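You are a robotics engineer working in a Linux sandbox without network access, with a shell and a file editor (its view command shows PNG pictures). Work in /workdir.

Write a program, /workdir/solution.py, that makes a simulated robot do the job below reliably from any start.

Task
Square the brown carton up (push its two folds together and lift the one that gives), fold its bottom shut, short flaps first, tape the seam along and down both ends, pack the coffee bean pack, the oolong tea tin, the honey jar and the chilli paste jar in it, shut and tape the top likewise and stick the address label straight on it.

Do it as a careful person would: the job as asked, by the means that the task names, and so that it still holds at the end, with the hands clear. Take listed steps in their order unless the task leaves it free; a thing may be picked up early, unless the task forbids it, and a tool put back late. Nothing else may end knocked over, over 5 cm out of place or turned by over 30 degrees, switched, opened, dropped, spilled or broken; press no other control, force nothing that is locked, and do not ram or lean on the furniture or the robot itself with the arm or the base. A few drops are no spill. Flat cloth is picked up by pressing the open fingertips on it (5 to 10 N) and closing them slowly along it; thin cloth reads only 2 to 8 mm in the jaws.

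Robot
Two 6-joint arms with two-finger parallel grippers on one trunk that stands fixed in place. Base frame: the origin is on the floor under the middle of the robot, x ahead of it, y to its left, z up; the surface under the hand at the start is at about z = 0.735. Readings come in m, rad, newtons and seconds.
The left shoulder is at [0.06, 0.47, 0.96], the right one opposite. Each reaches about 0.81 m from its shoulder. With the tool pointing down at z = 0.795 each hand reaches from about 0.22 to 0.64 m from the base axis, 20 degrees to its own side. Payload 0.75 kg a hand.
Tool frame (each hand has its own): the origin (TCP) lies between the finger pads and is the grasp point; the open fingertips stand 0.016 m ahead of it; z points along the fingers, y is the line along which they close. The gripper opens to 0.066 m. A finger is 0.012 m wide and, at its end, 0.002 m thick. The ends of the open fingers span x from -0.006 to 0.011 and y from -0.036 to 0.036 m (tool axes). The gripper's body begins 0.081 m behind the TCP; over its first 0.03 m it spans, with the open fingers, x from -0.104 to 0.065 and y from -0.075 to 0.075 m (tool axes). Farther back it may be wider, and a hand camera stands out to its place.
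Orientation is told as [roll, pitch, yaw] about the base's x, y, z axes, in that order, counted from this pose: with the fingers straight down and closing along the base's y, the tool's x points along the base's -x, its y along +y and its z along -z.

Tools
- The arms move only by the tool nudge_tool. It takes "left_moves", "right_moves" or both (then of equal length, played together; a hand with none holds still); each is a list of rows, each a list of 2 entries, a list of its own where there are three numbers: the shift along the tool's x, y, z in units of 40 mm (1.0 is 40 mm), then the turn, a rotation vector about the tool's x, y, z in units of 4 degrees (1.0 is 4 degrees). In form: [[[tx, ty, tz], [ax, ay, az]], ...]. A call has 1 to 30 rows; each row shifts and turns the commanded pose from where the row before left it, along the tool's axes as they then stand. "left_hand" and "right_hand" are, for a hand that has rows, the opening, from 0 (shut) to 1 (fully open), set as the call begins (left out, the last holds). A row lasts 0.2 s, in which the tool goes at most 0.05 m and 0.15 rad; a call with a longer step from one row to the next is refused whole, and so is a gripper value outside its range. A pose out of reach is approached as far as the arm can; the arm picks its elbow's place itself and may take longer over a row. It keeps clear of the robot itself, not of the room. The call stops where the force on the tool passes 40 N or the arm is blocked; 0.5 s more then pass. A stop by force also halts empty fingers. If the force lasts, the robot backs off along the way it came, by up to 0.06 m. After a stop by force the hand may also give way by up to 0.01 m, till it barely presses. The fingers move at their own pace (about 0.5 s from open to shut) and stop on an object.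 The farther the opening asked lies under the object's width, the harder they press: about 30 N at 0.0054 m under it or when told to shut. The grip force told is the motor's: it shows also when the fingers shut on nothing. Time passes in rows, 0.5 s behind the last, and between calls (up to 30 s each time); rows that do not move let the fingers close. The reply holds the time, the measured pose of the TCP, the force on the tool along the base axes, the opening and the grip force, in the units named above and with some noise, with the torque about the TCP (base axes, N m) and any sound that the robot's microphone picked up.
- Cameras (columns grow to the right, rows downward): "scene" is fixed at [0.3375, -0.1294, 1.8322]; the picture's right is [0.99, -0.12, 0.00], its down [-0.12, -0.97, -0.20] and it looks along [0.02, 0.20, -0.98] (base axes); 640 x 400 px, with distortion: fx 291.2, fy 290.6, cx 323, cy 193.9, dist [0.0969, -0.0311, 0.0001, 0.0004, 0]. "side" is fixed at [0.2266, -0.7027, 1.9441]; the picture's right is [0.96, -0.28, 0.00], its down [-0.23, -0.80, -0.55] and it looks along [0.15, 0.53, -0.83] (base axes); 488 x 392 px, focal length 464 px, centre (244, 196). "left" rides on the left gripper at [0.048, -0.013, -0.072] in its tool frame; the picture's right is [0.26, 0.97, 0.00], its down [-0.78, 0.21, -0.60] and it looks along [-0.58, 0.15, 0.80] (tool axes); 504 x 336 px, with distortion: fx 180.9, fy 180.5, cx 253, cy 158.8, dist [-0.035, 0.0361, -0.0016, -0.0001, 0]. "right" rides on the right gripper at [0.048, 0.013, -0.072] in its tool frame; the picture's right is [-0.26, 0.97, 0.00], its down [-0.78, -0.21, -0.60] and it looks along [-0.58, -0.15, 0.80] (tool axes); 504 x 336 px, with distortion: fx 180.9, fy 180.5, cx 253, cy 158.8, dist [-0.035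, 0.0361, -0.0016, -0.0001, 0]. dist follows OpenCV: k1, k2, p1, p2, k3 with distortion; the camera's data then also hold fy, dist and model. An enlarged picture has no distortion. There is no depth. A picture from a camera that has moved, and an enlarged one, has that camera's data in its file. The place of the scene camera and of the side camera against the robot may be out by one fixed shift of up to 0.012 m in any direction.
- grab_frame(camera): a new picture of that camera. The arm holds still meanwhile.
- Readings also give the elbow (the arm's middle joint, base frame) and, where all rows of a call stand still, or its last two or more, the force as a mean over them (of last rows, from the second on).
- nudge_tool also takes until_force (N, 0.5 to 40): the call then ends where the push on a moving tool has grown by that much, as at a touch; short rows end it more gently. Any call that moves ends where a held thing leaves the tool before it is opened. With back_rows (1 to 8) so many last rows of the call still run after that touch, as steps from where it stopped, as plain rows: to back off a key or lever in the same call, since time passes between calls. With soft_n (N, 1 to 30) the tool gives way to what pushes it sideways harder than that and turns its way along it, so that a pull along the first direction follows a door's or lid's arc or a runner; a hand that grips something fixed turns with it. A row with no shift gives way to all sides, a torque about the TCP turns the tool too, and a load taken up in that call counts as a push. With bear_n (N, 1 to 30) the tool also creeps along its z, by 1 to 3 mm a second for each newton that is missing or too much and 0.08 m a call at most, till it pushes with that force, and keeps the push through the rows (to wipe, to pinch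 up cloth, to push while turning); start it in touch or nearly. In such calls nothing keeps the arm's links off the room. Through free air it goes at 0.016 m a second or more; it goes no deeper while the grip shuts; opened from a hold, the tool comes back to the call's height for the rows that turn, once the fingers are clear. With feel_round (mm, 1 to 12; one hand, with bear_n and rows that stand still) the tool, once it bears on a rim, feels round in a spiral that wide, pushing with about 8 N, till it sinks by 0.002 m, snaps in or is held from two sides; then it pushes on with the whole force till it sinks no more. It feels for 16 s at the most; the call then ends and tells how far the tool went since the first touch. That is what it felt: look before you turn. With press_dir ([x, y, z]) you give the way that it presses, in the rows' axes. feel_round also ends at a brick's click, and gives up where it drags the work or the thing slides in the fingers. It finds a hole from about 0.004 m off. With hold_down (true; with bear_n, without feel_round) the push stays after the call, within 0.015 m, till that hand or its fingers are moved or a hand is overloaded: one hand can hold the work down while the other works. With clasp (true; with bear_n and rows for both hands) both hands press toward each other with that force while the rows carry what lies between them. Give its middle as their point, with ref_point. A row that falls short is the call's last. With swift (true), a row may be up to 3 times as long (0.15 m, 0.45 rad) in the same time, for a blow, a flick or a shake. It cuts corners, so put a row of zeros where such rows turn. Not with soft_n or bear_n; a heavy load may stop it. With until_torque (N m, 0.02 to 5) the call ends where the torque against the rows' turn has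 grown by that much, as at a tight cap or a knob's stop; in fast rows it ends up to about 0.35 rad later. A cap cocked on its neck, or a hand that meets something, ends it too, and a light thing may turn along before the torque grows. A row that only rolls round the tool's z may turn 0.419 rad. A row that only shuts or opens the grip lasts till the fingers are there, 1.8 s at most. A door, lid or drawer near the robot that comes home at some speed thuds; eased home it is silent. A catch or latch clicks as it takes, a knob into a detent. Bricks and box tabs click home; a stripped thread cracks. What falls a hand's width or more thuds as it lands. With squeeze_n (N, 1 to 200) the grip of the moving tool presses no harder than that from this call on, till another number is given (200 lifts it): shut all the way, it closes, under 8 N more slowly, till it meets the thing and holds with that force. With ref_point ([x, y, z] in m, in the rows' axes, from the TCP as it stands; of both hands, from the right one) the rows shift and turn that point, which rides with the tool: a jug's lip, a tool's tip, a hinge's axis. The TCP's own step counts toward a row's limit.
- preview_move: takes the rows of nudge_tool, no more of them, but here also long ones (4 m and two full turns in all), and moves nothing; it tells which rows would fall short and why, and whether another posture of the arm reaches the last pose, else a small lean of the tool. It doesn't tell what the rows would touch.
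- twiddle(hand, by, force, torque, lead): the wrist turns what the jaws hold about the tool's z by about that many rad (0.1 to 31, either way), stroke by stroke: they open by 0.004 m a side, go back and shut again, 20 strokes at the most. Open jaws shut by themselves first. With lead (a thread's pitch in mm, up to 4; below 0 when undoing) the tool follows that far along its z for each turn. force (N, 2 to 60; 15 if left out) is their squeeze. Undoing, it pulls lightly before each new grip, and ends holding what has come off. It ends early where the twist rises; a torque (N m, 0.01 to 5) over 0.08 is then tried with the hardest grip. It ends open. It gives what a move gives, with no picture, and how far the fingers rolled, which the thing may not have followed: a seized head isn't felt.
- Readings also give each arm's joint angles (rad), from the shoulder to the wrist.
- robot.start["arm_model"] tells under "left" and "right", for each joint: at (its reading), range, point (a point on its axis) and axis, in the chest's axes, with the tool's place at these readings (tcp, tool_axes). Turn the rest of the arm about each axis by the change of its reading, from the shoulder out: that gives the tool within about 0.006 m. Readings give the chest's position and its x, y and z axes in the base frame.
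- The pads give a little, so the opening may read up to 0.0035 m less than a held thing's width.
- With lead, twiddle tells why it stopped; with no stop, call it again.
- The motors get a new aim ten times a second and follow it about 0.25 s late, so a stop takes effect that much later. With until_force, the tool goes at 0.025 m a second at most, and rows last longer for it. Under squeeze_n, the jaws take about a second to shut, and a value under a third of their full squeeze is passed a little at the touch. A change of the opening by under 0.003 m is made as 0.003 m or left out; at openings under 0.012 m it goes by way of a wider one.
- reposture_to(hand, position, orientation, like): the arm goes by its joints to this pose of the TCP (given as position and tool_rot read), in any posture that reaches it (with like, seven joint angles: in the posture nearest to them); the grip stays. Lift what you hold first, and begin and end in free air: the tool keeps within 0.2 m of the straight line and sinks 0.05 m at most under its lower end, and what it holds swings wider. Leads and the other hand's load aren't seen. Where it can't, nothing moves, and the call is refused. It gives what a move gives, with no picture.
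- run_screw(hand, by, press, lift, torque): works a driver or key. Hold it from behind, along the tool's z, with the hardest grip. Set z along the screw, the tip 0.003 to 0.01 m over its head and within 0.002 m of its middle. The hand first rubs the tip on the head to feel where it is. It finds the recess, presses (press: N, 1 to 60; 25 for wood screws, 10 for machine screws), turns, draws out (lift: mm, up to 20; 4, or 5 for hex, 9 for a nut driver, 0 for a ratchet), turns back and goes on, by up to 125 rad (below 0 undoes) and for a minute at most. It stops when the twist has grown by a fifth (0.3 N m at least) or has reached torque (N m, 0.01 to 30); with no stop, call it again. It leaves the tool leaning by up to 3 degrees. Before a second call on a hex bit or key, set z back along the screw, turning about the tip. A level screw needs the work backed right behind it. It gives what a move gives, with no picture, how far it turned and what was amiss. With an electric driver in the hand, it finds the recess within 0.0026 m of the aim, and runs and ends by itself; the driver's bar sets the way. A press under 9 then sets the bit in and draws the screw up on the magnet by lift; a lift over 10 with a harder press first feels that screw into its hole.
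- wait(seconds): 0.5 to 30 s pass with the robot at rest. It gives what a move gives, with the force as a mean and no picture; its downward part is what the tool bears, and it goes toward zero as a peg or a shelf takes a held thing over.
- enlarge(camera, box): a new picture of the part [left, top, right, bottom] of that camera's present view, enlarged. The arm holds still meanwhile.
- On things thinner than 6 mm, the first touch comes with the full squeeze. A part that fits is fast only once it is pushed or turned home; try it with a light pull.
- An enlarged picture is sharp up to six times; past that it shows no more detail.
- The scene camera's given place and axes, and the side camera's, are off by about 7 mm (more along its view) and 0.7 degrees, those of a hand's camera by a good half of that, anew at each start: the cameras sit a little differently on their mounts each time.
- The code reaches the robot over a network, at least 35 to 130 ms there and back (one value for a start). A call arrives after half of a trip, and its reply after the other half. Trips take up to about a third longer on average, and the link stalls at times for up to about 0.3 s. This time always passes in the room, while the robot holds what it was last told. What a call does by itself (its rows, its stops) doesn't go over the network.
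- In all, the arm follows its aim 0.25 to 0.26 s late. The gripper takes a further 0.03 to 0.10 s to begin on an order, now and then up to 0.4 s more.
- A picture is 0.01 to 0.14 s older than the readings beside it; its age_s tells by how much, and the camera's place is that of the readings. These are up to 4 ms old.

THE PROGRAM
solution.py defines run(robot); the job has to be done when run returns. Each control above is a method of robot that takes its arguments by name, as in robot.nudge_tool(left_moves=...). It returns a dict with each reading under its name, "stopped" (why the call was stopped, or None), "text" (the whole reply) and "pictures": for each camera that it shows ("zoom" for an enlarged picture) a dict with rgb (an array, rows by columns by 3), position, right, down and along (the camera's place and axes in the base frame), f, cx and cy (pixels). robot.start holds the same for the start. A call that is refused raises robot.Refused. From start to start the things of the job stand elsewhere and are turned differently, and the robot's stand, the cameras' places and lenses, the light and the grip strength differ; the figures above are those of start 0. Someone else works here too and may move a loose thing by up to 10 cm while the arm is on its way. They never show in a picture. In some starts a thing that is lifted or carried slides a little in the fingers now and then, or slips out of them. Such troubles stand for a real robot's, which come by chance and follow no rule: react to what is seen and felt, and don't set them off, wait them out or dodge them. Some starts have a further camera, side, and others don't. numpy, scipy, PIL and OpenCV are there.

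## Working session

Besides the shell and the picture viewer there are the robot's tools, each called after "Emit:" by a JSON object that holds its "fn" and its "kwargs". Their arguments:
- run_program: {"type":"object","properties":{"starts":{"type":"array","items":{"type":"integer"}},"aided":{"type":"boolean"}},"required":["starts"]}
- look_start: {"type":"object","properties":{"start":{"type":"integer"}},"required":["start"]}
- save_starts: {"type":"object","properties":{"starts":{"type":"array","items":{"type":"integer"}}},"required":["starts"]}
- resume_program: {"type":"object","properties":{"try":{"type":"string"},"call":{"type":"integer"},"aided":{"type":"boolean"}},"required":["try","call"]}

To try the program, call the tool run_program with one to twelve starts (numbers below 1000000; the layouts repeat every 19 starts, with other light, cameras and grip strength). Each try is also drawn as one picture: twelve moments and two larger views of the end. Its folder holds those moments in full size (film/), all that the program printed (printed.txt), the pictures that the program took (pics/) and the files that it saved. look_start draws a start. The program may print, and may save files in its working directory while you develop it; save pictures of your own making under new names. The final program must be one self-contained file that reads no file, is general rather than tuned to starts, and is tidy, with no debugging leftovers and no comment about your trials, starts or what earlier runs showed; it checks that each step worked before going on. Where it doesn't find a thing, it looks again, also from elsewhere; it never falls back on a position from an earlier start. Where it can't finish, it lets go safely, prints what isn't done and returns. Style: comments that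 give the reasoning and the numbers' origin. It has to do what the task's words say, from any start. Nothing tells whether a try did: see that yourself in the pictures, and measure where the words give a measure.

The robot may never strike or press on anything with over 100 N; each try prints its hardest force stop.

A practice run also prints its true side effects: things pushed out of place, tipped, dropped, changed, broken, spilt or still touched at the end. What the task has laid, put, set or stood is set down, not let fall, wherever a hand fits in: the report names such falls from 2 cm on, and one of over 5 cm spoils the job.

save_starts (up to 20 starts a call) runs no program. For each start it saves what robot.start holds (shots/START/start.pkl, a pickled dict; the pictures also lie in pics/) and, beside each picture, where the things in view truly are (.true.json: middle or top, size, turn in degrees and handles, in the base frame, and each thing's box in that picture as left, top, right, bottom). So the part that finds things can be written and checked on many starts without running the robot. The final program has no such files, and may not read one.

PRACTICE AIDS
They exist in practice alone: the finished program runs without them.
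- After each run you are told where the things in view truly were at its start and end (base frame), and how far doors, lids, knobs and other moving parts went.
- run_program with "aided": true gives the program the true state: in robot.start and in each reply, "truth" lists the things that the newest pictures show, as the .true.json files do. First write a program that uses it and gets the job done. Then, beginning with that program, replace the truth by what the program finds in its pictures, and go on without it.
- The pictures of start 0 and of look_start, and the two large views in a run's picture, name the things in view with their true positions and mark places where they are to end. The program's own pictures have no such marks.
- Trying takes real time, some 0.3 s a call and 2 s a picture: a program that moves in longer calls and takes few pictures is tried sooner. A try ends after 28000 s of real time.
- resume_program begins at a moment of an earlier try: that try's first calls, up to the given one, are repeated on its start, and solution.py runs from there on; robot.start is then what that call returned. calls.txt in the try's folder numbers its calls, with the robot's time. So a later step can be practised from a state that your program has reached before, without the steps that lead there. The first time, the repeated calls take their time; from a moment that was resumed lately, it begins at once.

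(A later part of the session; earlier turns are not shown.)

Emit:
{"fn": "run_program", "kwargs": {"starts": [1,3,10,13,15,16,0,2,6,8,9,18], "aided": true}}

```text
start 1: the program ran to its end; ended at 43 s after 31 calls; force stops 0; side effects: pc carton is still touched; pc carton right is still touched; pc carton left is still touched; picture: runs/091_start1/film.png
truly, at the start (base frame, m): brown carton middle [0.374, 0.029, 0.737], turned -87.0 degrees; coffee bean pack middle [0.33, 0.372, 0.779], turned 70.0 degrees; brown carton inside top [0.329, 0.027, 0.813], turned -87.0 degrees; oolong tea tin middle [0.362, 0.456, 0.776], turned 70.0 degrees; honey jar middle [0.414, 0.34, 0.771], turned 70.0 degrees; chilli paste jar middle [0.446, 0.424, 0.765], turned 70.0 degrees; address label middle [0.394, -0.456, 0.81], turned -90.0 degrees; brown carton left bottom flap middle [0.288, 0.06, 0.743], turned to 0.0 degrees (shut 90.0, open 0.0); brown carton front bottom flap middle [0.285, 0.025, 0.737], turned to 0.0 degrees (shut 90.0, open 0.0); flat produce tray middle [0.388, 0.398, 0.742], turned 70.0 degrees; brown carton left wall middle [0.372, 0.064, 0.743], turned to 2.0 degrees (shut 90.0, open 0.0); brown carton back bottom flap middle [0.292, -0.125, 0.746], turned to 0.0 degrees (shut 90.0, open 0.0); brown carton back wall middle [0.381, -0.121, 0.746], turned to 178.0 degrees (shut 90.0, open 0.0); brown carton left top flap middle [0.457, 0.068, 0.743], turned to 0.0 degrees (shut 90.0, open 0.0); brown carton right wall middle [0.382, -0.156, 0.739], turned to 2.0 degrees (shut 90.0, open 0.0); brown carton front top flap middle [0.463, 0.033, 0.737], turned to 0.0 degrees (shut 90.0, open 0.0)
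truly, at the end (base frame, m): brown carton middle [0.375, 0.031, 0.748], turned -87.0 degrees; coffee bean pack middle [0.33, 0.372, 0.779], turned 70.0 degrees; brown carton inside top [0.33, 0.036, 0.825], turned -87.0 degrees; oolong tea tin middle [0.362, 0.456, 0.776], turned 70.0 degrees; honey jar middle [0.414, 0.34, 0.771], turned 70.0 degrees; chilli paste jar middle [0.446, 0.424, 0.765], turned 70.0 degrees; address label middle [0.394, -0.456, 0.81], turned -90.0 degrees; brown carton right wall middle [0.386, -0.153, 0.77], turned to 2.0 degrees (shut 90.0, open 0.0); brown carton left wall middle [0.373, 0.067, 0.751], turned to 2.0 degrees (shut 90.0, open 0.0); brown carton left bottom flap middle [0.288, 0.061, 0.751], turned to 0.0 degrees (shut 90.0, open 0.0); brown carton back wall middle [0.384, -0.117, 0.773], turned to 178.0 degrees (shut 90.0, open 0.0); brown carton back bottom flap middle [0.295, -0.122, 0.773], turned to 0.0 degrees (shut 90.0, open 0.0); brown carton front bottom flap middle [0.286, 0.026, 0.748], turned to 0.0 degrees (shut 90.0, open 0.0); brown carton left top flap middle [0.458, 0.072, 0.751], turned to 0.0 degrees (shut 90.0, open 0.0); red tape gun middle [0.43, -0.298, 0.764], turned -2.0 degrees; brown carton back top flap middle [0.472, -0.112, 0.773], turned to 0.0 degrees (shut 90.0, open 0.0)
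truly, parts that move: brown carton left bottom flap turns from 90 (shut) to 0 (open) degrees: 0 at the start, 0 to 0 on the way, 0 at the end; brown carton front bottom flap turns from 90 (shut) to 0 (open) degrees: 0 at the start, 0 to 0 on the way, 0 at the end; brown carton left wall turns from 90 (shut) to 0 (open) degrees: 2 at the start, 2 to 2 on the way, 2 at the end; brown carton back bottom flap turns from 90 (shut) to 0 (open) degrees: 0 at the start, 0 to 0 on the way, 0 at the end; brown carton back wall turns from 90 (shut) to 0 (open) degrees: 178 at the start, 178 to 178 on the way, 178 at the end; brown carton left top flap turns from 90 (shut) to 0 (open) degrees: 0 at the start, 0 to 0 on the way, 0 at the end; brown carton right wall turns from 90 (shut) to 0 (open) degrees: 2 at the start, 2 to 2 on the way, 2 at the end; brown carton front top flap turns from 90 (shut) to 0 (open) degrees: 0 at the start, 0 to 0 on the way, 0 at the end

start 3: the program ran to its end; ended at 418 s after 238 calls; force stops 0; side effects: pc carton back bottom is still touched; pc carton front bottom is still touched; pc gun is still touched; pc gun does not stay where it was left; picture: runs/091_start3/film.png
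truly, at the start (base frame, m): brown carton middle [0.373, 0.016, 0.737], turned -91.0 degrees; coffee bean pack middle [0.516, 0.232, 0.779], turned -172.0 degrees; brown carton inside top [0.329, 0.017, 0.813], turned -91.0 degrees; oolong tea tin middle [0.427, 0.219, 0.776], turned -172.0 degrees; honey jar middle [0.503, 0.321, 0.771], turned -172.0 degrees; chilli paste jar middle [0.414, 0.308, 0.765], turned -172.0 degrees; address label middle [0.394, -0.456, 0.81], turned -90.0 degrees; brown carton back wall middle [0.37, -0.133, 0.746], turned to 178.0 degrees (shut 90.0, open 0.0); brown carton back bottom flap middle [0.282, -0.132, 0.746], turned to 0.0 degrees (shut 90.0, open 0.0); brown carton left wall middle [0.374, 0.051, 0.743], turned to 2.0 degrees (shut 90.0, open 0.0); brown carton front bottom flap middle [0.285, 0.018, 0.737], turned to 0.0 degrees (shut 90.0, open 0.0); brown carton back top flap middle [0.459, -0.135, 0.746], turned to 0.0 degrees (shut 90.0, open 0.0); brown carton left bottom flap middle [0.289, 0.053, 0.743], turned to 0.0 degrees (shut 90.0, open 0.0); brown carton front top flap middle [0.462, 0.015, 0.737], turned to 0.0 degrees (shut 90.0, open 0.0); brown carton left top flap middle [0.459, 0.05, 0.743], turned to 0.0 degrees (shut 90.0, open 0.0); flat produce tray middle [0.465, 0.27, 0.742], turned -172.0 degrees
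truly, at the end (base frame, m): brown carton middle [0.481, -0.012, 0.861], turned 92.0 degrees; coffee bean pack middle [0.516, 0.232, 0.779], turned -172.0 degrees; brown carton inside top [0.404, -0.015, 0.906], turned 92.0 degrees; oolong tea tin middle [0.427, 0.219, 0.776], turned -172.0 degrees; honey jar middle [0.503, 0.321, 0.771], turned -172.0 degrees; chilli paste jar middle [0.414, 0.308, 0.765], turned -172.0 degrees; address label middle [0.394, -0.456, 0.81], turned -90.0 degrees; brown carton right bottom flap middle [0.4, 0.06, 0.908], turned to 90.0 degrees (shut 90.0, open 0.0); red tape gun middle [0.431, -0.473, 0.976], turned 65.0 degrees; brown carton right wall middle [0.399, 0.098, 0.861], turned to 89.1 degrees (shut 90.0, open 0.0); brown carton back bottom flap middle [0.365, -0.014, 0.912], turned to 90.3 degrees (shut 90.0, open 0.0); brown carton front bottom flap middle [0.442, -0.013, 0.912], turned to 90.2 degrees (shut 90.0, open 0.0); brown carton back wall middle [0.327, -0.016, 0.861], turned to 90.9 degrees (shut 90.0, open 0.0); brown carton right top flap middle [0.399, 0.098, 0.777], turned to 0.0 degrees (shut 90.0, open 0.0); brown carton left bottom flap middle [0.407, -0.087, 0.908], turned to 90.0 degrees (shut 90.0, open 0.0); brown carton front top flap middle [0.479, -0.012, 0.773], turned to 2.0 degrees (shut 90.0, open 0.0)
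truly, parts that move: brown carton back wall turns from 90 (shut) to 0 (open) degrees: 178 at the start, 45 to 178 on the way, 90.9 at the end; brown carton back bottom flap turns from 90 (shut) to 0 (open) degrees: 0 at the start, -2.7 to 90.3 on the way, 90.3 at the end; brown carton left wall turns from 90 (shut) to 0 (open) degrees: 2 at the start, 2 to 135 on the way, 89 at the end; brown carton front bottom flap turns from 90 (shut) to 0 (open) degrees: 0 at the start, -1.2 to 90.3 on the way, 90.2 at the end; brown carton back top flap turns from 90 (shut) to 0 (open) degrees: 0 at the start, -0.7 to 1.6 on the way, -0.2 at the end; brown carton left bottom flap turns from 90 (shut) to 0 (open) degrees: 0 at the start, -9.6 to 92.1 on the way, 90 at the end; brown carton front top flap turns from 90 (shut) to 0 (open) degrees: 0 at the start, -0.5 to 2.5 on the way, 2 at the end; brown carton left top flap turns from 90 (shut) to 0 (open) degrees: 0 at the start, 0 to 0 on the way, -0 at the end

start 10: the program ran to its end; ended at 70 s after 39 calls; force stops 0; side effects: none; picture: runs/091_start10/film.png
truly, at the start (base frame, m): brown carton middle [0.445, 0.179, 0.737], turned -90.0 degrees; coffee bean pack middle [0.494, 0.545, 0.779], turned -129.0 degrees; brown carton inside top [0.4, 0.179, 0.813], turned -90.0 degrees; oolong tea tin middle [0.437, 0.476, 0.776], turned -129.0 degrees; honey jar middle [0.425, 0.602, 0.771], turned -129.0 degrees; chilli paste jar middle [0.368, 0.533, 0.765], turned -129.0 degrees; address label middle [0.444, -0.306, 0.81], turned -90.0 degrees; brown carton back bottom flap middle [0.356, 0.029, 0.746], turned to 0.0 degrees (shut 90.0, open 0.0); brown carton back wall middle [0.445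, 0.029, 0.746], turned to 178.0 degrees (shut 90.0, open 0.0); brown carton front bottom flap middle [0.356, 0.179, 0.737], turned to 0.0 degrees (shut 90.0, open 0.0); brown carton left bottom flap middle [0.36, 0.214, 0.743], turned to 0.0 degrees (shut 90.0, open 0.0); brown carton back top flap middle [0.534, 0.029, 0.746], turned to 0.0 degrees (shut 90.0, open 0.0); red tape gun middle [0.476, -0.171, 0.764], turned 0.0 degrees; brown carton left wall middle [0.445, 0.214, 0.743], turned to 2.0 degrees (shut 90.0, open 0.0); brown carton front top flap middle [0.534, 0.179, 0.737], turned to 0.0 degrees (shut 90.0, open 0.0); brown carton left top flap middle [0.53, 0.214, 0.743], turned to 0.0 degrees (shut 90.0, open 0.0)
truly, at the end (base frame, m): brown carton middle [0.435, 0.146, 0.737], turned -83.0 degrees; coffee bean pack middle [0.494, 0.545, 0.779], turned -129.0 degrees; brown carton inside top [0.39, 0.14, 0.814], turned -83.0 degrees; oolong tea tin middle [0.437, 0.476, 0.776], turned -129.0 degrees; honey jar middle [0.425, 0.602, 0.771], turned -129.0 degrees; chilli paste jar middle [0.368, 0.533, 0.765], turned -129.0 degrees; address label middle [0.444, -0.306, 0.81], turned -90.0 degrees; brown carton back bottom flap middle [0.361, 0.011, 0.823], turned to 0.0 degrees (shut 90.0, open 0.0); brown carton back wall middle [0.45, 0.022, 0.823], turned to 146.6 degrees (shut 90.0, open 0.0); brown carton right bottom flap middle [0.371, -0.037, 0.778], turned to 0.0 degrees (shut 90.0, open 0.0); brown carton back top flap middle [0.538, 0.032, 0.823], turned to 0.0 degrees (shut 90.0, open 0.0); red tape gun middle [0.476, -0.171, 0.764], turned 0.0 degrees; brown carton front bottom flap middle [0.346, 0.135, 0.737], turned to 0.6 degrees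 (shut 90.0, open 0.0); brown carton left bottom flap middle [0.344, 0.183, 0.781], turned to 1.0 degrees (shut 90.0, open 0.0); brown carton left wall middle [0.429, 0.194, 0.782], turned to 33.5 degrees (shut 90.0, open 0.0); brown carton left top flap middle [0.513, 0.204, 0.782], turned to 0.1 degrees (shut 90.0, open 0.0)
truly, parts that move: brown carton back bottom flap turns from 90 (shut) to 0 (open) degrees: 0 at the start, 0 to 0 on the way, 0 at the end; brown carton back wall turns from 90 (shut) to 0 (open) degrees: 178 at the start, 83.4 to 178 on the way, 146.6 at the end; brown carton front bottom flap turns from 90 (shut) to 0 (open) degrees: 0 at the start, 0 to 1.1 on the way, 0.6 at the end; brown carton left bottom flap turns from 90 (shut) to 0 (open) degrees: 0 at the start, 0 to 1.3 on the way, 1 at the end; brown carton back top flap turns from 90 (shut) to 0 (open) degrees: 0 at the start, 0 to 0 on the way, 0 at the end; brown carton left wall turns from 90 (shut) to 0 (open) degrees: 2 at the start, 2 to 96.6 on the way, 33.5 at the end; brown carton front top flap turns from 90 (shut) to 0 (open) degrees: 0 at the start, -0.1 to 0 on the way, -0.1 at the end; brown carton left top flap turns from 90 (shut) to 0 (open) degrees: 0 at the start, 0 to 0.1 on the way, 0.1 at the end

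start 13: the program ran to its end; ended at 71 s after 39 calls; force stops 0; side effects: none; picture: runs/091_start13/film.png
truly, at the start (base frame, m): brown carton middle [0.378, 0.239, 0.737], turned -93.0 degrees; coffee bean pack middle [0.33, 0.616, 0.779], turned -11.0 degrees; brown carton inside top [0.334, 0.241, 0.813], turned -93.0 degrees; oolong tea tin middle [0.419, 0.599, 0.776], turned -11.0 degrees; honey jar middle [0.313, 0.527, 0.771], turned -11.0 degrees; chilli paste jar middle [0.402, 0.51, 0.765], turned -11.0 degrees; address label middle [0.394, -0.256, 0.81], turned -90.0 degrees; brown carton back wall middle [0.371, 0.089, 0.746], turned to 178.0 degrees (shut 90.0, open 0.0); red tape gun middle [0.422, -0.106, 0.764], turned -2.0 degrees; brown carton back bottom flap middle [0.282, 0.093, 0.746], turned to 0.0 degrees (shut 90.0, open 0.0); brown carton back top flap middle [0.46, 0.085, 0.746], turned to 0.0 degrees (shut 90.0, open 0.0); label feeder middle [0.42, -0.256, 0.772], turned -90.0 degrees; brown carton front bottom flap middle [0.289, 0.243, 0.737], turned to 0.0 degrees (shut 90.0, open 0.0); flat produce tray middle [0.366, 0.563, 0.742], turned -11.0 degrees; brown carton front top flap middle [0.467, 0.234, 0.737], turned to 0.0 degrees (shut 90.0, open 0.0); brown carton left wall middle [0.38, 0.274, 0.743], turned to 2.0 degrees (shut 90.0, open 0.0)
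truly, at the end (base frame, m): brown carton middle [0.433, 0.16, 0.737], turned -90.0 degrees; coffee bean pack middle [0.33, 0.616, 0.779], turned -11.0 degrees; brown carton inside top [0.388, 0.16, 0.813], turned -90.0 degrees; oolong tea tin middle [0.419, 0.599, 0.776], turned -11.0 degrees; honey jar middle [0.313, 0.527, 0.771], turned -11.0 degrees; chilli paste jar middle [0.402, 0.51, 0.765], turned -11.0 degrees; address label middle [0.394, -0.256, 0.81], turned -90.0 degrees; brown carton back wall middle [0.433, 0.035, 0.823], turned to 146.8 degrees (shut 90.0, open 0.0); brown carton back bottom flap middle [0.345, 0.034, 0.823], turned to 0.0 degrees (shut 90.0, open 0.0); brown carton back top flap middle [0.522, 0.035, 0.823], turned to 0.0 degrees (shut 90.0, open 0.0); brown carton right bottom flap middle [0.349, -0.014, 0.778], turned to -0.1 degrees (shut 90.0, open 0.0); red tape gun middle [0.422, -0.107, 0.764], turned -2.0 degrees; brown carton left wall middle [0.432, 0.208, 0.781], turned to 33.2 degrees (shut 90.0, open 0.0); brown carton left bottom flap middle [0.347, 0.208, 0.781], turned to 0.2 degrees (shut 90.0, open 0.0); brown carton front bottom flap middle [0.344, 0.159, 0.737], turned to 0.7 degrees (shut 90.0, open 0.0); brown carton left top flap middle [0.517, 0.209, 0.781], turned to 0.2 degrees (shut 90.0, open 0.0)
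truly, parts that move: brown carton back wall turns from 90 (shut) to 0 (open) degrees: 178 at the start, 95.2 to 178 on the way, 146.8 at the end; brown carton back bottom flap turns from 90 (shut) to 0 (open) degrees: 0 at the start, 0 to 0 on the way, 0 at the end; brown carton back top flap turns from 90 (shut) to 0 (open) degrees: 0 at the start, 0 to 0 on the way, 0 at the end; brown carton front bottom flap turns from 90 (shut) to 0 (open) degrees: 0 at the start, 0 to 1.1 on the way, 0.7 at the end; brown carton front top flap turns from 90 (shut) to 0 (open) degrees: 0 at the start, 0 to 0 on the way, 0 at the end; brown carton left wall turns from 90 (shut) to 0 (open) degrees: 2 at the start, 2 to 84.8 on the way, 33.2 at the end; brown carton left bottom flap turns from 90 (shut) to 0 (open) degrees: 0 at the start, 0 to 0.2 on the way, 0.2 at the end; brown carton left top flap turns from 90 (shut) to 0 (open) degrees: 0 at the start, 0 to 0.2 on the way, 0.2 at the end

start 15: the program ran to its end; ended at 71 s after 44 calls; force stops 0; side effects: pc carton is still touched; pc carton right is still touched; pc carton back is still touched; picture: runs/091_start15/film.png
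truly, at the start (base frame, m): brown carton middle [0.43, 0.176, 0.737], turned -87.0 degrees; coffee bean pack middle [0.509, 0.482, 0.779], turned -72.0 degrees; brown carton inside top [0.385, 0.173, 0.813], turned -87.0 degrees; oolong tea tin middle [0.537, 0.397, 0.776], turned -72.0 degrees; honey jar middle [0.424, 0.454, 0.771], turned -72.0 degrees; chilli paste jar middle [0.451, 0.369, 0.765], turned -72.0 degrees; address label middle [0.444, -0.306, 0.81], turned -90.0 degrees; brown carton back bottom flap middle [0.348, 0.022, 0.746], turned to 0.0 degrees (shut 90.0, open 0.0); flat produce tray middle [0.48, 0.425, 0.742], turned -72.0 degrees; brown carton back wall middle [0.437, 0.026, 0.746], turned to 178.0 degrees (shut 90.0, open 0.0); brown carton front bottom flap middle [0.341, 0.171, 0.737], turned to 0.0 degrees (shut 90.0, open 0.0); brown carton left bottom flap middle [0.343, 0.207, 0.743], turned to 0.0 degrees (shut 90.0, open 0.0); red tape gun middle [0.453, -0.164, 0.764], turned 3.0 degrees; brown carton back top flap middle [0.525, 0.03, 0.746], turned to 0.0 degrees (shut 90.0, open 0.0); brown carton left wall middle [0.428, 0.211, 0.743], turned to 2.0 degrees (shut 90.0, open 0.0); brown carton front top flap middle [0.518, 0.18, 0.737], turned to 0.0 degrees (shut 90.0, open 0.0)
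truly, at the end (base frame, m): brown carton middle [0.408, 0.178, 0.749], turned -85.0 degrees; coffee bean pack middle [0.509, 0.482, 0.779], turned -72.0 degrees; brown carton inside top [0.364, 0.182, 0.826], turned -85.0 degrees; oolong tea tin middle [0.537, 0.397, 0.776], turned -72.0 degrees; honey jar middle [0.424, 0.454, 0.771], turned -72.0 degrees; chilli paste jar middle [0.451, 0.369, 0.765], turned -72.0 degrees; address label middle [0.444, -0.306, 0.81], turned -90.0 degrees; brown carton left bottom flap middle [0.32, 0.206, 0.753], turned to 0.0 degrees (shut 90.0, open 0.0); brown carton left wall middle [0.405, 0.214, 0.752], turned to 2.0 degrees (shut 90.0, open 0.0); brown carton back wall middle [0.422, 0.031, 0.772], turned to 178.0 degrees (shut 90.0, open 0.0); brown carton front bottom flap middle [0.32, 0.17, 0.75], turned to 0.1 degrees (shut 90.0, open 0.0); brown carton back bottom flap middle [0.334, 0.022, 0.773], turned to 0.0 degrees (shut 90.0, open 0.0); red tape gun middle [0.453, -0.164, 0.764], turned 3.0 degrees; brown carton left top flap middle [0.489, 0.222, 0.751], turned to 0.0 degrees (shut 90.0, open 0.0); brown carton back top flap middle [0.511, 0.039, 0.771], turned to 0.0 degrees (shut 90.0, open 0.0); brown carton front top flap middle [0.496, 0.187, 0.747], turned to 0.0 degrees (shut 90.0, open 0.0)
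truly, parts that move: brown carton back bottom flap turns from 90 (shut) to 0 (open) degrees: 0 at the start, 0 to 0 on the way, 0 at the end; brown carton back wall turns from 90 (shut) to 0 (open) degrees: 178 at the start, 178 to 178 on the way, 178 at the end; brown carton front bottom flap turns from 90 (shut) to 0 (open) degrees: 0 at the start, 0 to 0.1 on the way, 0.1 at the end; brown carton left bottom flap turns from 90 (shut) to 0 (open) degrees: 0 at the start, 0 to 0 on the way, 0 at the end; brown carton back top flap turns from 90 (shut) to 0 (open) degrees: 0 at the start, 0 to 0 on the way, 0 at the end; brown carton left wall turns from 90 (shut) to 0 (open) degrees: 2 at the start, 2 to 2 on the way, 2 at the end; brown carton front top flap turns from 90 (shut) to 0 (open) degrees: 0 at the start, 0 to 0 on the way, 0 at the end; brown carton left top flap turns from 90 (shut) to 0 (open) degrees: 0 at the start, 0 to 0 on the way, 0 at the end

start 16: the program ran to its end; ended at 72 s after 43 calls; force stops 0; side effects: pc carton is still touched; pc carton right is still touched; pc carton left is still touched; picture: runs/091_start16/film.png
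truly, at the start (base frame, m): brown carton middle [0.42, 0.117, 0.737], turned -93.0 degrees; coffee bean pack middle [0.439, 0.409, 0.779], turned 16.0 degrees; brown carton inside top [0.375, 0.12, 0.813], turned -93.0 degrees; oolong tea tin middle [0.526, 0.434, 0.776], turned 16.0 degrees; honey jar middle [0.464, 0.322, 0.771], turned 16.0 degrees; chilli paste jar middle [0.551, 0.347, 0.765], turned 16.0 degrees; address label middle [0.444, -0.356, 0.81], turned -90.0 degrees; brown carton back bottom flap middle [0.323, -0.027, 0.746], turned to 0.0 degrees (shut 90.0, open 0.0); brown carton left bottom flap middle [0.337, 0.157, 0.743], turned to 0.0 degrees (shut 90.0, open 0.0); brown carton back wall middle [0.412, -0.032, 0.746], turned to 178.0 degrees (shut 90.0, open 0.0); brown carton left wall middle [0.422, 0.153, 0.743], turned to 2.0 degrees (shut 90.0, open 0.0); brown carton front bottom flap middle [0.331, 0.122, 0.737], turned to 0.0 degrees (shut 90.0, open 0.0); flat produce tray middle [0.495, 0.378, 0.742], turned 16.0 degrees; brown carton left top flap middle [0.506, 0.148, 0.743], turned to 0.0 degrees (shut 90.0, open 0.0); brown carton back top flap middle [0.5, -0.037, 0.746], turned to 0.0 degrees (shut 90.0, open 0.0); brown carton front top flap middle [0.508, 0.113, 0.737], turned to 0.0 degrees (shut 90.0, open 0.0)
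truly, at the end (base frame, m): brown carton middle [0.406, 0.127, 0.749], turned -88.0 degrees; coffee bean pack middle [0.439, 0.409, 0.779], turned 16.0 degrees; brown carton inside top [0.361, 0.134, 0.825], turned -88.0 degrees; oolong tea tin middle [0.526, 0.434, 0.776], turned 16.0 degrees; honey jar middle [0.464, 0.322, 0.771], turned 16.0 degrees; chilli paste jar middle [0.551, 0.347, 0.765], turned 16.0 degrees; address label middle [0.444, -0.356, 0.81], turned -90.0 degrees; brown carton left bottom flap middle [0.32, 0.16, 0.751], turned to 0.0 degrees (shut 90.0, open 0.0); brown carton left wall middle [0.405, 0.163, 0.751], turned to 2.0 degrees (shut 90.0, open 0.0); brown carton back wall middle [0.411, -0.02, 0.774], turned to 178.0 degrees (shut 90.0, open 0.0); brown carton front bottom flap middle [0.317, 0.124, 0.749], turned to 0.1 degrees (shut 90.0, open 0.0); brown carton back bottom flap middle [0.322, -0.024, 0.774], turned to 0.0 degrees (shut 90.0, open 0.0); red tape gun middle [0.446, -0.208, 0.764], turned 0.0 degrees; brown carton back top flap middle [0.5, -0.017, 0.774], turned to 0.0 degrees (shut 90.0, open 0.0); brown carton left top flap middle [0.49, 0.166, 0.751], turned to 0.0 degrees (shut 90.0, open 0.0); brown carton front top flap middle [0.495, 0.131, 0.749], turned to 0.0 degrees (shut 90.0, open 0.0)
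truly, parts that move: brown carton back bottom flap turns from 90 (shut) to 0 (open) degrees: 0 at the start, 0 to 0 on the way, 0 at the end; brown carton left bottom flap turns from 90 (shut) to 0 (open) degrees: 0 at the start, 0 to 0 on the way, 0 at the end; brown carton back wall turns from 90 (shut) to 0 (open) degrees: 178 at the start, 178 to 178 on the way, 178 at the end; brown carton left wall turns from 90 (shut) to 0 (open) degrees: 2 at the start, 2 to 2 on the way, 2 at the end; brown carton front bottom flap turns from 90 (shut) to 0 (open) degrees: 0 at the start, 0 to 0.1 on the way, 0.1 at the end; brown carton left top flap turns from 90 (shut) to 0 (open) degrees: 0 at the start, 0 to 0 on the way, 0 at the end; brown carton back top flap turns from 90 (shut) to 0 (open) degrees: 0 at the start, 0 to 0 on the way, 0 at the end; brown carton front top flap turns from 90 (shut) to 0 (open) degrees: 0 at the start, 0 to 0 on the way, 0 at the end

start 0: the program ran to its end; ended at 247 s after 128 calls; force stops 0; side effects: pc carton is still touched; pc carton right is still touched; pc carton left is still touched; picture: runs/091_start0/film.png
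truly, at the start (base frame, m): brown carton middle [0.418, 0.085, 0.737], turned -91.0 degrees; coffee bean pack middle [0.379, 0.392, 0.779], turned 102.0 degrees; brown carton inside top [0.373, 0.085, 0.813], turned -91.0 degrees; oolong tea tin middle [0.36, 0.48, 0.776], turned 102.0 degrees; honey jar middle [0.467, 0.41, 0.771], turned 102.0 degrees; chilli paste jar middle [0.448, 0.498, 0.765], turned 102.0 degrees; address label middle [0.444, -0.406, 0.81], turned -90.0 degrees; flat produce tray middle [0.413, 0.445, 0.742], turned 102.0 degrees; brown carton back bottom flap middle [0.327, -0.064, 0.746], turned to 0.0 degrees (shut 90.0, open 0.0); brown carton front bottom flap middle [0.329, 0.086, 0.737], turned to 0.0 degrees (shut 90.0, open 0.0); brown carton back wall middle [0.416, -0.065, 0.746], turned to 178.0 degrees (shut 90.0, open 0.0); brown carton left bottom flap middle [0.334, 0.121, 0.743], turned to 0.0 degrees (shut 90.0, open 0.0); brown carton left wall middle [0.419, 0.12, 0.743], turned to 2.0 degrees (shut 90.0, open 0.0); brown carton back top flap middle [0.504, -0.067, 0.746], turned to 0.0 degrees (shut 90.0, open 0.0); brown carton front top flap middle [0.507, 0.083, 0.737], turned to 0.0 degrees (shut 90.0, open 0.0); brown carton left top flap middle [0.504, 0.118, 0.743], turned to 0.0 degrees (shut 90.0, open 0.0)
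truly, at the end (base frame, m): brown carton middle [0.421, 0.086, 0.747], turned -91.0 degrees; coffee bean pack middle [0.379, 0.392, 0.779], turned 102.0 degrees; brown carton inside top [0.376, 0.094, 0.824], turned -91.0 degrees; oolong tea tin middle [0.36, 0.48, 0.776], turned 102.0 degrees; honey jar middle [0.467, 0.41, 0.771], turned 102.0 degrees; chilli paste jar middle [0.448, 0.498, 0.765], turned 102.0 degrees; address label middle [0.444, -0.406, 0.81], turned -90.0 degrees; brown carton left bottom flap middle [0.336, 0.123, 0.751], turned to 0.0 degrees (shut 90.0, open 0.0); brown carton left wall middle [0.421, 0.122, 0.751], turned to 2.0 degrees (shut 90.0, open 0.0); brown carton right bottom flap middle [0.333, -0.096, 0.768], turned to -0.0 degrees (shut 90.0, open 0.0); brown carton back wall middle [0.418, -0.062, 0.771], turned to 178.0 degrees (shut 90.0, open 0.0); brown carton back bottom flap middle [0.329, -0.061, 0.771], turned to 0.0 degrees (shut 90.0, open 0.0); brown carton front bottom flap middle [0.332, 0.088, 0.747], turned to 0.0 degrees (shut 90.0, open 0.0); red tape gun middle [0.455, -0.247, 0.764], turned -4.0 degrees; brown carton left top flap middle [0.506, 0.12, 0.751], turned to 0.0 degrees (shut 90.0, open 0.0); brown carton back top flap middle [0.507, -0.064, 0.771], turned to 0.0 degrees (shut 90.0, open 0.0)
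truly, parts that move: brown carton back bottom flap turns from 90 (shut) to 0 (open) degrees: 0 at the start, 0 to 0 on the way, 0 at the end; brown carton front bottom flap turns from 90 (shut) to 0 (open) degrees: 0 at the start, 0 to 0 on the way, 0 at the end; brown carton back wall turns from 90 (shut) to 0 (open) degrees: 178 at the start, 178 to 178 on the way, 178 at the end; brown carton left bottom flap turns from 90 (shut) to 0 (open) degrees: 0 at the start, 0 to 0 on the way, 0 at the end; brown carton left wall turns from 90 (shut) to 0 (open) degrees: 2 at the start, 2 to 2 on the way, 2 at the end; brown carton back top flap turns from 90 (shut) to 0 (open) degrees: 0 at the start, 0 to 0 on the way, 0 at the end; brown carton front top flap turns from 90 (shut) to 0 (open) degrees: 0 at the start, 0 to 0 on the way, 0 at the end; brown carton left top flap turns from 90 (shut) to 0 (open) degrees: 0 at the start, 0 to 0 on the way, 0 at the end

start 2: the program ran to its end; ended at 282 s after 137 calls; force stops 0; side effects: pc carton is still touched; pc carton right is still touched; pc carton left is still touched; picture: runs/091_start2/film.png
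truly, at the start (base frame, m): brown carton middle [0.421, 0.072, 0.737], turned -95.0 degrees; coffee bean pack middle [0.436, 0.263, 0.779], turned 171.0 degrees; brown carton inside top [0.377, 0.076, 0.813], turned -95.0 degrees; oolong tea tin middle [0.347, 0.278, 0.776], turned 171.0 degrees; honey jar middle [0.451, 0.352, 0.771], turned 171.0 degrees; chilli paste jar middle [0.362, 0.367, 0.765], turned 171.0 degrees; address label middle [0.444, -0.406, 0.81], turned -90.0 degrees; brown carton back bottom flap middle [0.319, -0.069, 0.746], turned to 0.0 degrees (shut 90.0, open 0.0); brown carton back wall middle [0.408, -0.077, 0.746], turned to 178.0 degrees (shut 90.0, open 0.0); brown carton front bottom flap middle [0.333, 0.08, 0.737], turned to 0.0 degrees (shut 90.0, open 0.0); brown carton back top flap middle [0.496, -0.086, 0.746], turned to 0.0 degrees (shut 90.0, open 0.0); brown carton left bottom flap middle [0.34, 0.115, 0.743], turned to 0.0 degrees (shut 90.0, open 0.0); brown carton left wall middle [0.425, 0.107, 0.743], turned to 2.0 degrees (shut 90.0, open 0.0); brown carton front top flap middle [0.51, 0.064, 0.737], turned to 0.0 degrees (shut 90.0, open 0.0); brown carton left top flap middle [0.509, 0.099, 0.743], turned to 0.0 degrees (shut 90.0, open 0.0); red tape gun middle [0.455, -0.261, 0.764], turned 1.0 degrees
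truly, at the end (base frame, m): brown carton middle [0.407, 0.037, 0.749], turned -112.0 degrees; coffee bean pack middle [0.436, 0.263, 0.779], turned 171.0 degrees; brown carton inside top [0.369, 0.061, 0.825], turned -112.0 degrees; oolong tea tin middle [0.347, 0.278, 0.776], turned 171.0 degrees; honey jar middle [0.451, 0.352, 0.771], turned 171.0 degrees; chilli paste jar middle [0.362, 0.367, 0.765], turned 171.0 degrees; address label middle [0.444, -0.406, 0.81], turned -90.0 degrees; brown carton left wall middle [0.42, 0.07, 0.751], turned to 2.0 degrees (shut 90.0, open 0.0); brown carton back wall middle [0.351, -0.1, 0.774], turned to 178.0 degrees (shut 90.0, open 0.0); brown carton left bottom flap middle [0.342, 0.102, 0.751], turned to 0.0 degrees (shut 90.0, open 0.0); brown carton right bottom flap middle [0.258, -0.101, 0.771], turned to -0.0 degrees (shut 90.0, open 0.0); brown carton front bottom flap middle [0.325, 0.07, 0.749], turned to 0.1 degrees (shut 90.0, open 0.0); brown carton left top flap middle [0.499, 0.037, 0.751], turned to 0.0 degrees (shut 90.0, open 0.0); brown carton back top flap middle [0.433, -0.134, 0.774], turned to -0.0 degrees (shut 90.0, open 0.0); brown carton back bottom flap middle [0.268, -0.067, 0.774], turned to 0.0 degrees (shut 90.0, open 0.0); brown carton front top flap middle [0.489, 0.003, 0.749], turned to 0.0 degrees (shut 90.0, open 0.0)
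truly, parts that move: brown carton back bottom flap turns from 90 (shut) to 0 (open) degrees: 0 at the start, 0 to 0 on the way, 0 at the end; brown carton back wall turns from 90 (shut) to 0 (open) degrees: 178 at the start, 178 to 178 on the way, 178 at the end; brown carton front bottom flap turns from 90 (shut) to 0 (open) degrees: 0 at the start, 0 to 0.1 on the way, 0.1 at the end; brown carton back top flap turns from 90 (shut) to 0 (open) degrees: 0 at the start, 0 to 0 on the way, -0 at the end; brown carton left bottom flap turns from 90 (shut) to 0 (open) degrees: 0 at the start, 0 to 0 on the way, 0 at the end; brown carton left wall turns from 90 (shut) to 0 (open) degrees: 2 at the start, 2 to 2 on the way, 2 at the end; brown carton front top flap turns from 90 (shut) to 0 (open) degrees: 0 at the start, 0 to 0 on the way, 0 at the end; brown carton left top flap turns from 90 (shut) to 0 (open) degrees: 0 at the start, 0 to 0 on the way, 0 at the end

start 6: the program ran to its end; ended at 319 s after 152 calls; force stops 1, the hardest at 46 N; side effects: none; picture: runs/091_start6/film.png
truly, at the start (base frame, m): brown carton middle [0.445, 0.229, 0.737], turned -90.0 degrees; coffee bean pack middle [0.482, 0.45, 0.779], turned -158.0 degrees; brown carton inside top [0.4, 0.229, 0.813], turned -90.0 degrees; oolong tea tin middle [0.399, 0.417, 0.776], turned -158.0 degrees; honey jar middle [0.449, 0.533, 0.771], turned -158.0 degrees; chilli paste jar middle [0.366, 0.5, 0.765], turned -158.0 degrees; address label middle [0.444, -0.256, 0.81], turned -90.0 degrees; flat produce tray middle [0.424, 0.475, 0.742], turned -158.0 degrees; label feeder middle [0.47, -0.256, 0.772], turned -90.0 degrees; brown carton left bottom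 flap middle [0.36, 0.264, 0.743], turned to 0.0 degrees (shut 90.0, open 0.0); brown carton left wall middle [0.445, 0.264, 0.743], turned to 2.0 degrees (shut 90.0, open 0.0); brown carton front bottom flap middle [0.356, 0.229, 0.737], turned to 0.0 degrees (shut 90.0, open 0.0); brown carton left top flap middle [0.53, 0.264, 0.743], turned to 0.0 degrees (shut 90.0, open 0.0)
truly, at the end (base frame, m): coffee bean pack middle [0.482, 0.45, 0.779], turned -158.0 degrees; brown carton inside top [0.354, 0.189, 0.827], turned -79.0 degrees; oolong tea tin middle [0.399, 0.417, 0.776], turned -158.0 degrees; honey jar middle [0.449, 0.533, 0.771], turned -158.0 degrees; chilli paste jar middle [0.366, 0.5, 0.765], turned -158.0 degrees; address label middle [0.444, -0.256, 0.81], turned -90.0 degrees; brown carton left bottom flap middle [0.31, 0.208, 0.755], turned to 0.0 degrees (shut 90.0, open 0.0); brown carton left wall middle [0.394, 0.224, 0.756], turned to 4.1 degrees (shut 90.0, open 0.0); brown carton right wall middle [0.435, 0.009, 0.779], turned to 4.1 degrees (shut 90.0, open 0.0); brown carton right bottom flap middle [0.352, -0.007, 0.778], turned to -0.2 degrees (shut 90.0, open 0.0); brown carton back wall middle [0.428, 0.045, 0.784], turned to 175.9 degrees (shut 90.0, open 0.0); brown carton back bottom flap middle [0.341, 0.028, 0.783], turned to 0.1 degrees (shut 90.0, open 0.0); brown carton front bottom flap middle [0.313, 0.172, 0.75], turned to 0.5 degrees (shut 90.0, open 0.0); red tape gun middle [0.465, -0.101, 0.764], turned 2.0 degrees; brown carton left top flap middle [0.477, 0.24, 0.757], turned to 0.1 degrees (shut 90.0, open 0.0); brown carton back top flap middle [0.515, 0.062, 0.785], turned to 0.3 degrees (shut 90.0, open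 0.0)
truly, parts that move: brown carton left bottom flap turns from 90 (shut) to 0 (open) degrees: 0 at the start, 0 to 0 on the way, 0 at the end; brown carton left wall turns from 90 (shut) to 0 (open) degrees: 2 at the start, 2 to 8.6 on the way, 4.1 at the end; brown carton front bottom flap turns from 90 (shut) to 0 (open) degrees: 0 at the start, 0 to 0.5 on the way, 0.5 at the end; brown carton left top flap turns from 90 (shut) to 0 (open) degrees: 0 at the start, 0 to 0.1 on the way, 0.1 at the end; brown carton front top flap turns from 90 (shut) to 0 (open) degrees: 0 at the start, 0 to 0 on the way, 0 at the end; brown carton back bottom flap turns from 90 (shut) to 0 (open) degrees: 0 at the start, 0 to 0.1 on the way, 0.1 at the end; brown carton back wall turns from 90 (shut) to 0 (open) degrees: 178 at the start, 171.4 to 178 on the way, 175.9 at the end; brown carton right bottom flap turns from 90 (shut) to 0 (open) degrees: -0 at the start, -0.2 to -0 on the way, -0.2 at the end

start 8: the program ran to its end; ended at 276 s after 135 calls; force stops 0; side effects: pc carton is still touched; pc carton right is still touched; pc carton back is still touched; pc carton left is still touched; pc carton does not stay where it was left; picture: runs/091_start8/film.png
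truly, at the start (base frame, m): brown carton middle [0.372, 0.176, 0.737], turned -92.0 degrees; coffee bean pack middle [0.43, 0.433, 0.779], turned -127.0 degrees; brown carton inside top [0.328, 0.178, 0.813], turned -92.0 degrees; oolong tea tin middle [0.375, 0.362, 0.776], turned -127.0 degrees; honey jar middle [0.359, 0.488, 0.771], turned -127.0 degrees; chilli paste jar middle [0.304, 0.417, 0.765], turned -127.0 degrees; address label middle [0.394, -0.306, 0.81], turned -90.0 degrees; brown carton back bottom flap middle [0.277, 0.03, 0.746], turned to 0.0 degrees (shut 90.0, open 0.0); brown carton back wall middle [0.366, 0.027, 0.746], turned to 178.0 degrees (shut 90.0, open 0.0); brown carton back top flap middle [0.454, 0.023, 0.746], turned to 0.0 degrees (shut 90.0, open 0.0); brown carton front bottom flap middle [0.283, 0.18, 0.737], turned to 0.0 degrees (shut 90.0, open 0.0); flat produce tray middle [0.367, 0.425, 0.742], turned -127.0 degrees; brown carton left bottom flap middle [0.289, 0.215, 0.743], turned to 0.0 degrees (shut 90.0, open 0.0); brown carton left wall middle [0.374, 0.211, 0.743], turned to 2.0 degrees (shut 90.0, open 0.0); red tape gun middle [0.409, -0.165, 0.764], turned 0.0 degrees; brown carton front top flap middle [0.461, 0.172, 0.737], turned to 0.0 degrees (shut 90.0, open 0.0)
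truly, at the end (base frame, m): coffee bean pack middle [0.43, 0.434, 0.779], turned -127.0 degrees; brown carton inside top [0.346, 0.198, 0.828], turned -101.0 degrees; oolong tea tin middle [0.375, 0.363, 0.776], turned -127.0 degrees; honey jar middle [0.358, 0.489, 0.771], turned -127.0 degrees; chilli paste jar middle [0.304, 0.417, 0.765], turned -127.0 degrees; address label middle [0.394, -0.306, 0.81], turned -90.0 degrees; brown carton left wall middle [0.396, 0.219, 0.756], turned to 2.0 degrees (shut 90.0, open 0.0); brown carton back wall middle [0.362, 0.038, 0.772], turned to 178.0 degrees (shut 90.0, open 0.0); brown carton left top flap middle [0.48, 0.203, 0.757], turned to 0.0 degrees (shut 90.0, open 0.0); brown carton back top flap middle [0.449, 0.022, 0.773], turned to 0.0 degrees (shut 90.0, open 0.0); brown carton left bottom flap middle [0.313, 0.235, 0.755], turned to 0.0 degrees (shut 90.0, open 0.0); brown carton front top flap middle [0.477, 0.168, 0.753], turned to 0.0 degrees (shut 90.0, open 0.0); red tape gun middle [0.409, -0.165, 0.764], turned 0.0 degrees; brown carton front bottom flap middle [0.302, 0.201, 0.751], turned to 0.1 degrees (shut 90.0, open 0.0); brown carton back bottom flap middle [0.274, 0.055, 0.771], turned to 0.0 degrees (shut 90.0, open 0.0); flat produce tray middle [0.367, 0.426, 0.742], turned -127.0 degrees
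truly, parts that move: brown carton back bottom flap turns from 90 (shut) to 0 (open) degrees: 0 at the start, 0 to 0 on the way, 0 at the end; brown carton back wall turns from 90 (shut) to 0 (open) degrees: 178 at the start, 178 to 178 on the way, 178 at the end; brown carton back top flap turns from 90 (shut) to 0 (open) degrees: 0 at the start, 0 to 0 on the way, 0 at the end; brown carton front bottom flap turns from 90 (shut) to 0 (open) degrees: 0 at the start, 0 to 0.1 on the way, 0.1 at the end; brown carton left bottom flap turns from 90 (shut) to 0 (open) degrees: 0 at the start, 0 to 0 on the way, 0 at the end; brown carton left wall turns from 90 (shut) to 0 (open) degrees: 2 at the start, 2 to 2 on the way, 2 at the end; brown carton front top flap turns from 90 (shut) to 0 (open) degrees: 0 at the start, 0 to 0 on the way, 0 at the end; brown carton left top flap turns from 90 (shut) to 0 (open) degrees: 0 at the start, 0 to 0 on the way, 0 at the end

start 9: the program ran to its end; ended at 279 s after 136 calls; force stops 0; side effects: pc carton right is still touched; pc carton back is still touched; pc carton left is still touched; picture: runs/091_start9/film.png
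truly, at the start (base frame, m): brown carton middle [0.475, 0.043, 0.737], turned -84.0 degrees; coffee bean pack middle [0.486, 0.291, 0.779], turned 117.0 degrees; brown carton inside top [0.431, 0.038, 0.813], turned -84.0 degrees; oolong tea tin middle [0.445, 0.371, 0.776], turned 117.0 degrees; honey jar middle [0.566, 0.332, 0.771], turned 117.0 degrees; chilli paste jar middle [0.525, 0.412, 0.765], turned 117.0 degrees; address label middle [0.494, -0.456, 0.81], turned -90.0 degrees; flat produce tray middle [0.505, 0.351, 0.742], turned 117.0 degrees; brown carton left bottom flap middle [0.387, 0.069, 0.743], turned to 0.0 degrees (shut 90.0, open 0.0); brown carton left wall middle [0.472, 0.078, 0.743], turned to 2.0 degrees (shut 90.0, open 0.0); brown carton back bottom flap middle [0.402, -0.116, 0.746], turned to 0.0 degrees (shut 90.0, open 0.0); brown carton left top flap middle [0.556, 0.086, 0.743], turned to 0.0 degrees (shut 90.0, open 0.0); brown carton front bottom flap middle [0.387, 0.034, 0.737], turned to 0.0 degrees (shut 90.0, open 0.0); brown carton front top flap middle [0.564, 0.052, 0.737], turned to 0.0 degrees (shut 90.0, open 0.0); brown carton back wall middle [0.491, -0.106, 0.746], turned to 178.0 degrees (shut 90.0, open 0.0); brown carton back top flap middle [0.579, -0.097, 0.746], turned to 0.0 degrees (shut 90.0, open 0.0)
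truly, at the end (base frame, m): brown carton middle [0.475, 0.054, 0.749], turned -86.0 degrees; coffee bean pack middle [0.486, 0.291, 0.779], turned 117.0 degrees; brown carton inside top [0.43, 0.059, 0.825], turned -86.0 degrees; oolong tea tin middle [0.445, 0.371, 0.776], turned 117.0 degrees; honey jar middle [0.566, 0.332, 0.771], turned 117.0 degrees; chilli paste jar middle [0.525, 0.412, 0.765], turned 117.0 degrees; address label middle [0.494, -0.456, 0.81], turned -90.0 degrees; brown carton left bottom flap middle [0.388, 0.084, 0.751], turned to 0.0 degrees (shut 90.0, open 0.0); brown carton left wall middle [0.473, 0.089, 0.751], turned to 2.1 degrees (shut 90.0, open 0.0); brown carton back wall middle [0.485, -0.094, 0.774], turned to 177.9 degrees (shut 90.0, open 0.0); brown carton front bottom flap middle [0.386, 0.048, 0.749], turned to 0.1 degrees (shut 90.0, open 0.0); brown carton back bottom flap middle [0.396, -0.1, 0.774], turned to 0.0 degrees (shut 90.0, open 0.0); brown carton left top flap middle [0.557, 0.095, 0.751], turned to 0.0 degrees (shut 90.0, open 0.0); brown carton back top flap middle [0.573, -0.088, 0.774], turned to 0.0 degrees (shut 90.0, open 0.0); red tape gun middle [0.501, -0.306, 0.764], turned 2.0 degrees; brown carton front top flap middle [0.564, 0.06, 0.749], turned to 0.0 degrees (shut 90.0, open 0.0)
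truly, parts that move: brown carton left bottom flap turns from 90 (shut) to 0 (open) degrees: 0 at the start, 0 to 0 on the way, 0 at the end; brown carton left wall turns from 90 (shut) to 0 (open) degrees: 2 at the start, 2 to 2.1 on the way, 2.1 at the end; brown carton back bottom flap turns from 90 (shut) to 0 (open) degrees: 0 at the start, 0 to 0 on the way, 0 at the end; brown carton left top flap turns from 90 (shut) to 0 (open) degrees: 0 at the start, 0 to 0 on the way, 0 at the end; brown carton front bottom flap turns from 90 (shut) to 0 (open) degrees: 0 at the start, 0 to 0.1 on the way, 0.1 at the end; brown carton front top flap turns from 90 (shut) to 0 (open) degrees: 0 at the start, 0 to 0 on the way, 0 at the end; brown carton back wall turns from 90 (shut) to 0 (open) degrees: 178 at the start, 177.9 to 178 on the way, 177.9 at the end; brown carton back top flap turns from 90 (shut) to 0 (open) degrees: 0 at the start, 0 to 0 on the way, 0 at the end

start 18: the program ran to its end; ended at 302 s after 149 calls; force stops 0; side effects: pc carton is still touched; pc carton right is still touched; pc carton back is still touched; picture: runs/091_start18/film.png
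truly, at the start (base frame, m): brown carton middle [0.411, 0.177, 0.737], turned -79.0 degrees; coffee bean pack middle [0.483, 0.458, 0.779], turned -160.0 degrees; brown carton inside top [0.367, 0.168, 0.813], turned -79.0 degrees; oolong tea tin middle [0.398, 0.428, 0.776], turned -160.0 degrees; honey jar middle [0.452, 0.543, 0.771], turned -160.0 degrees; chilli paste jar middle [0.368, 0.513, 0.765], turned -160.0 degrees; address label middle [0.444, -0.306, 0.81], turned -90.0 degrees; brown carton back bottom flap middle [0.354, 0.012, 0.746], turned to 0.0 degrees (shut 90.0, open 0.0); brown carton back wall middle [0.441, 0.03, 0.746], turned to 178.0 degrees (shut 90.0, open 0.0); brown carton front bottom flap middle [0.324, 0.159, 0.737], turned to 0.0 degrees (shut 90.0, open 0.0); brown carton left bottom flap middle [0.321, 0.194, 0.743], turned to 0.0 degrees (shut 90.0, open 0.0); red tape gun middle [0.459, -0.153, 0.764], turned -2.0 degrees; brown carton left wall middle [0.404, 0.211, 0.743], turned to 2.0 degrees (shut 90.0, open 0.0); brown carton back top flap middle [0.528, 0.047, 0.746], turned to 0.0 degrees (shut 90.0, open 0.0); flat produce tray middle [0.425, 0.486, 0.742], turned -160.0 degrees; brown carton front top flap middle [0.498, 0.194, 0.737], turned to 0.0 degrees (shut 90.0, open 0.0)
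truly, at the end (base frame, m): coffee bean pack middle [0.483, 0.458, 0.779], turned -160.0 degrees; brown carton inside top [0.39, 0.186, 0.825], turned -87.0 degrees; oolong tea tin middle [0.398, 0.428, 0.776], turned -160.0 degrees; honey jar middle [0.452, 0.543, 0.771], turned -160.0 degrees; chilli paste jar middle [0.368, 0.513, 0.765], turned -160.0 degrees; address label middle [0.444, -0.306, 0.81], turned -90.0 degrees; brown carton left bottom flap middle [0.347, 0.212, 0.752], turned to 0.0 degrees (shut 90.0, open 0.0); brown carton left wall middle [0.432, 0.216, 0.751], turned to 2.0 degrees (shut 90.0, open 0.0); brown carton back wall middle [0.442, 0.033, 0.772], turned to 178.0 degrees (shut 90.0, open 0.0); brown carton back bottom flap middle [0.354, 0.028, 0.773], turned to 0.0 degrees (shut 90.0, open 0.0); brown carton front bottom flap middle [0.345, 0.176, 0.749], turned to 0.1 degrees (shut 90.0, open 0.0); red tape gun middle [0.459, -0.153, 0.764], turned -2.0 degrees; brown carton left top flap middle [0.517, 0.221, 0.751], turned to 0.0 degrees (shut 90.0, open 0.0); brown carton back top flap middle [0.531, 0.038, 0.772], turned to 0.0 degrees (shut 90.0, open 0.0); brown carton front top flap middle [0.523, 0.186, 0.748], turned to 0.0 degrees (shut 90.0, open 0.0); flat produce tray middle [0.425, 0.486, 0.742], turned -160.0 degrees
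truly, parts that move: brown carton back bottom flap turns from 90 (shut) to 0 (open) degrees: 0 at the start, 0 to 0 on the way, 0 at the end; brown carton back wall turns from 90 (shut) to 0 (open) degrees: 178 at the start, 178 to 178 on the way, 178 at the end; brown carton front bottom flap turns from 90 (shut) to 0 (open) degrees: 0 at the start, 0 to 0.1 on the way, 0.1 at the end; brown carton left bottom flap turns from 90 (shut) to 0 (open) degrees: 0 at the start, 0 to 0 on the way, 0 at the end; brown carton left wall turns from 90 (shut) to 0 (open) degrees: 2 at the start, 2 to 2 on the way, 2 at the end; brown carton back top flap turns from 90 (shut) to 0 (open) degrees: 0 at the start, 0 to 0 on the way, 0 at the end; brown carton front top flap turns from 90 (shut) to 0 (open) degrees: 0 at the start, 0 to 0 on the way, 0 at the end; brown carton left top flap turns from 90 (shut) to 0 (open) degrees: 0 at the start, 0 to 0 on the way, 0 at the end
```

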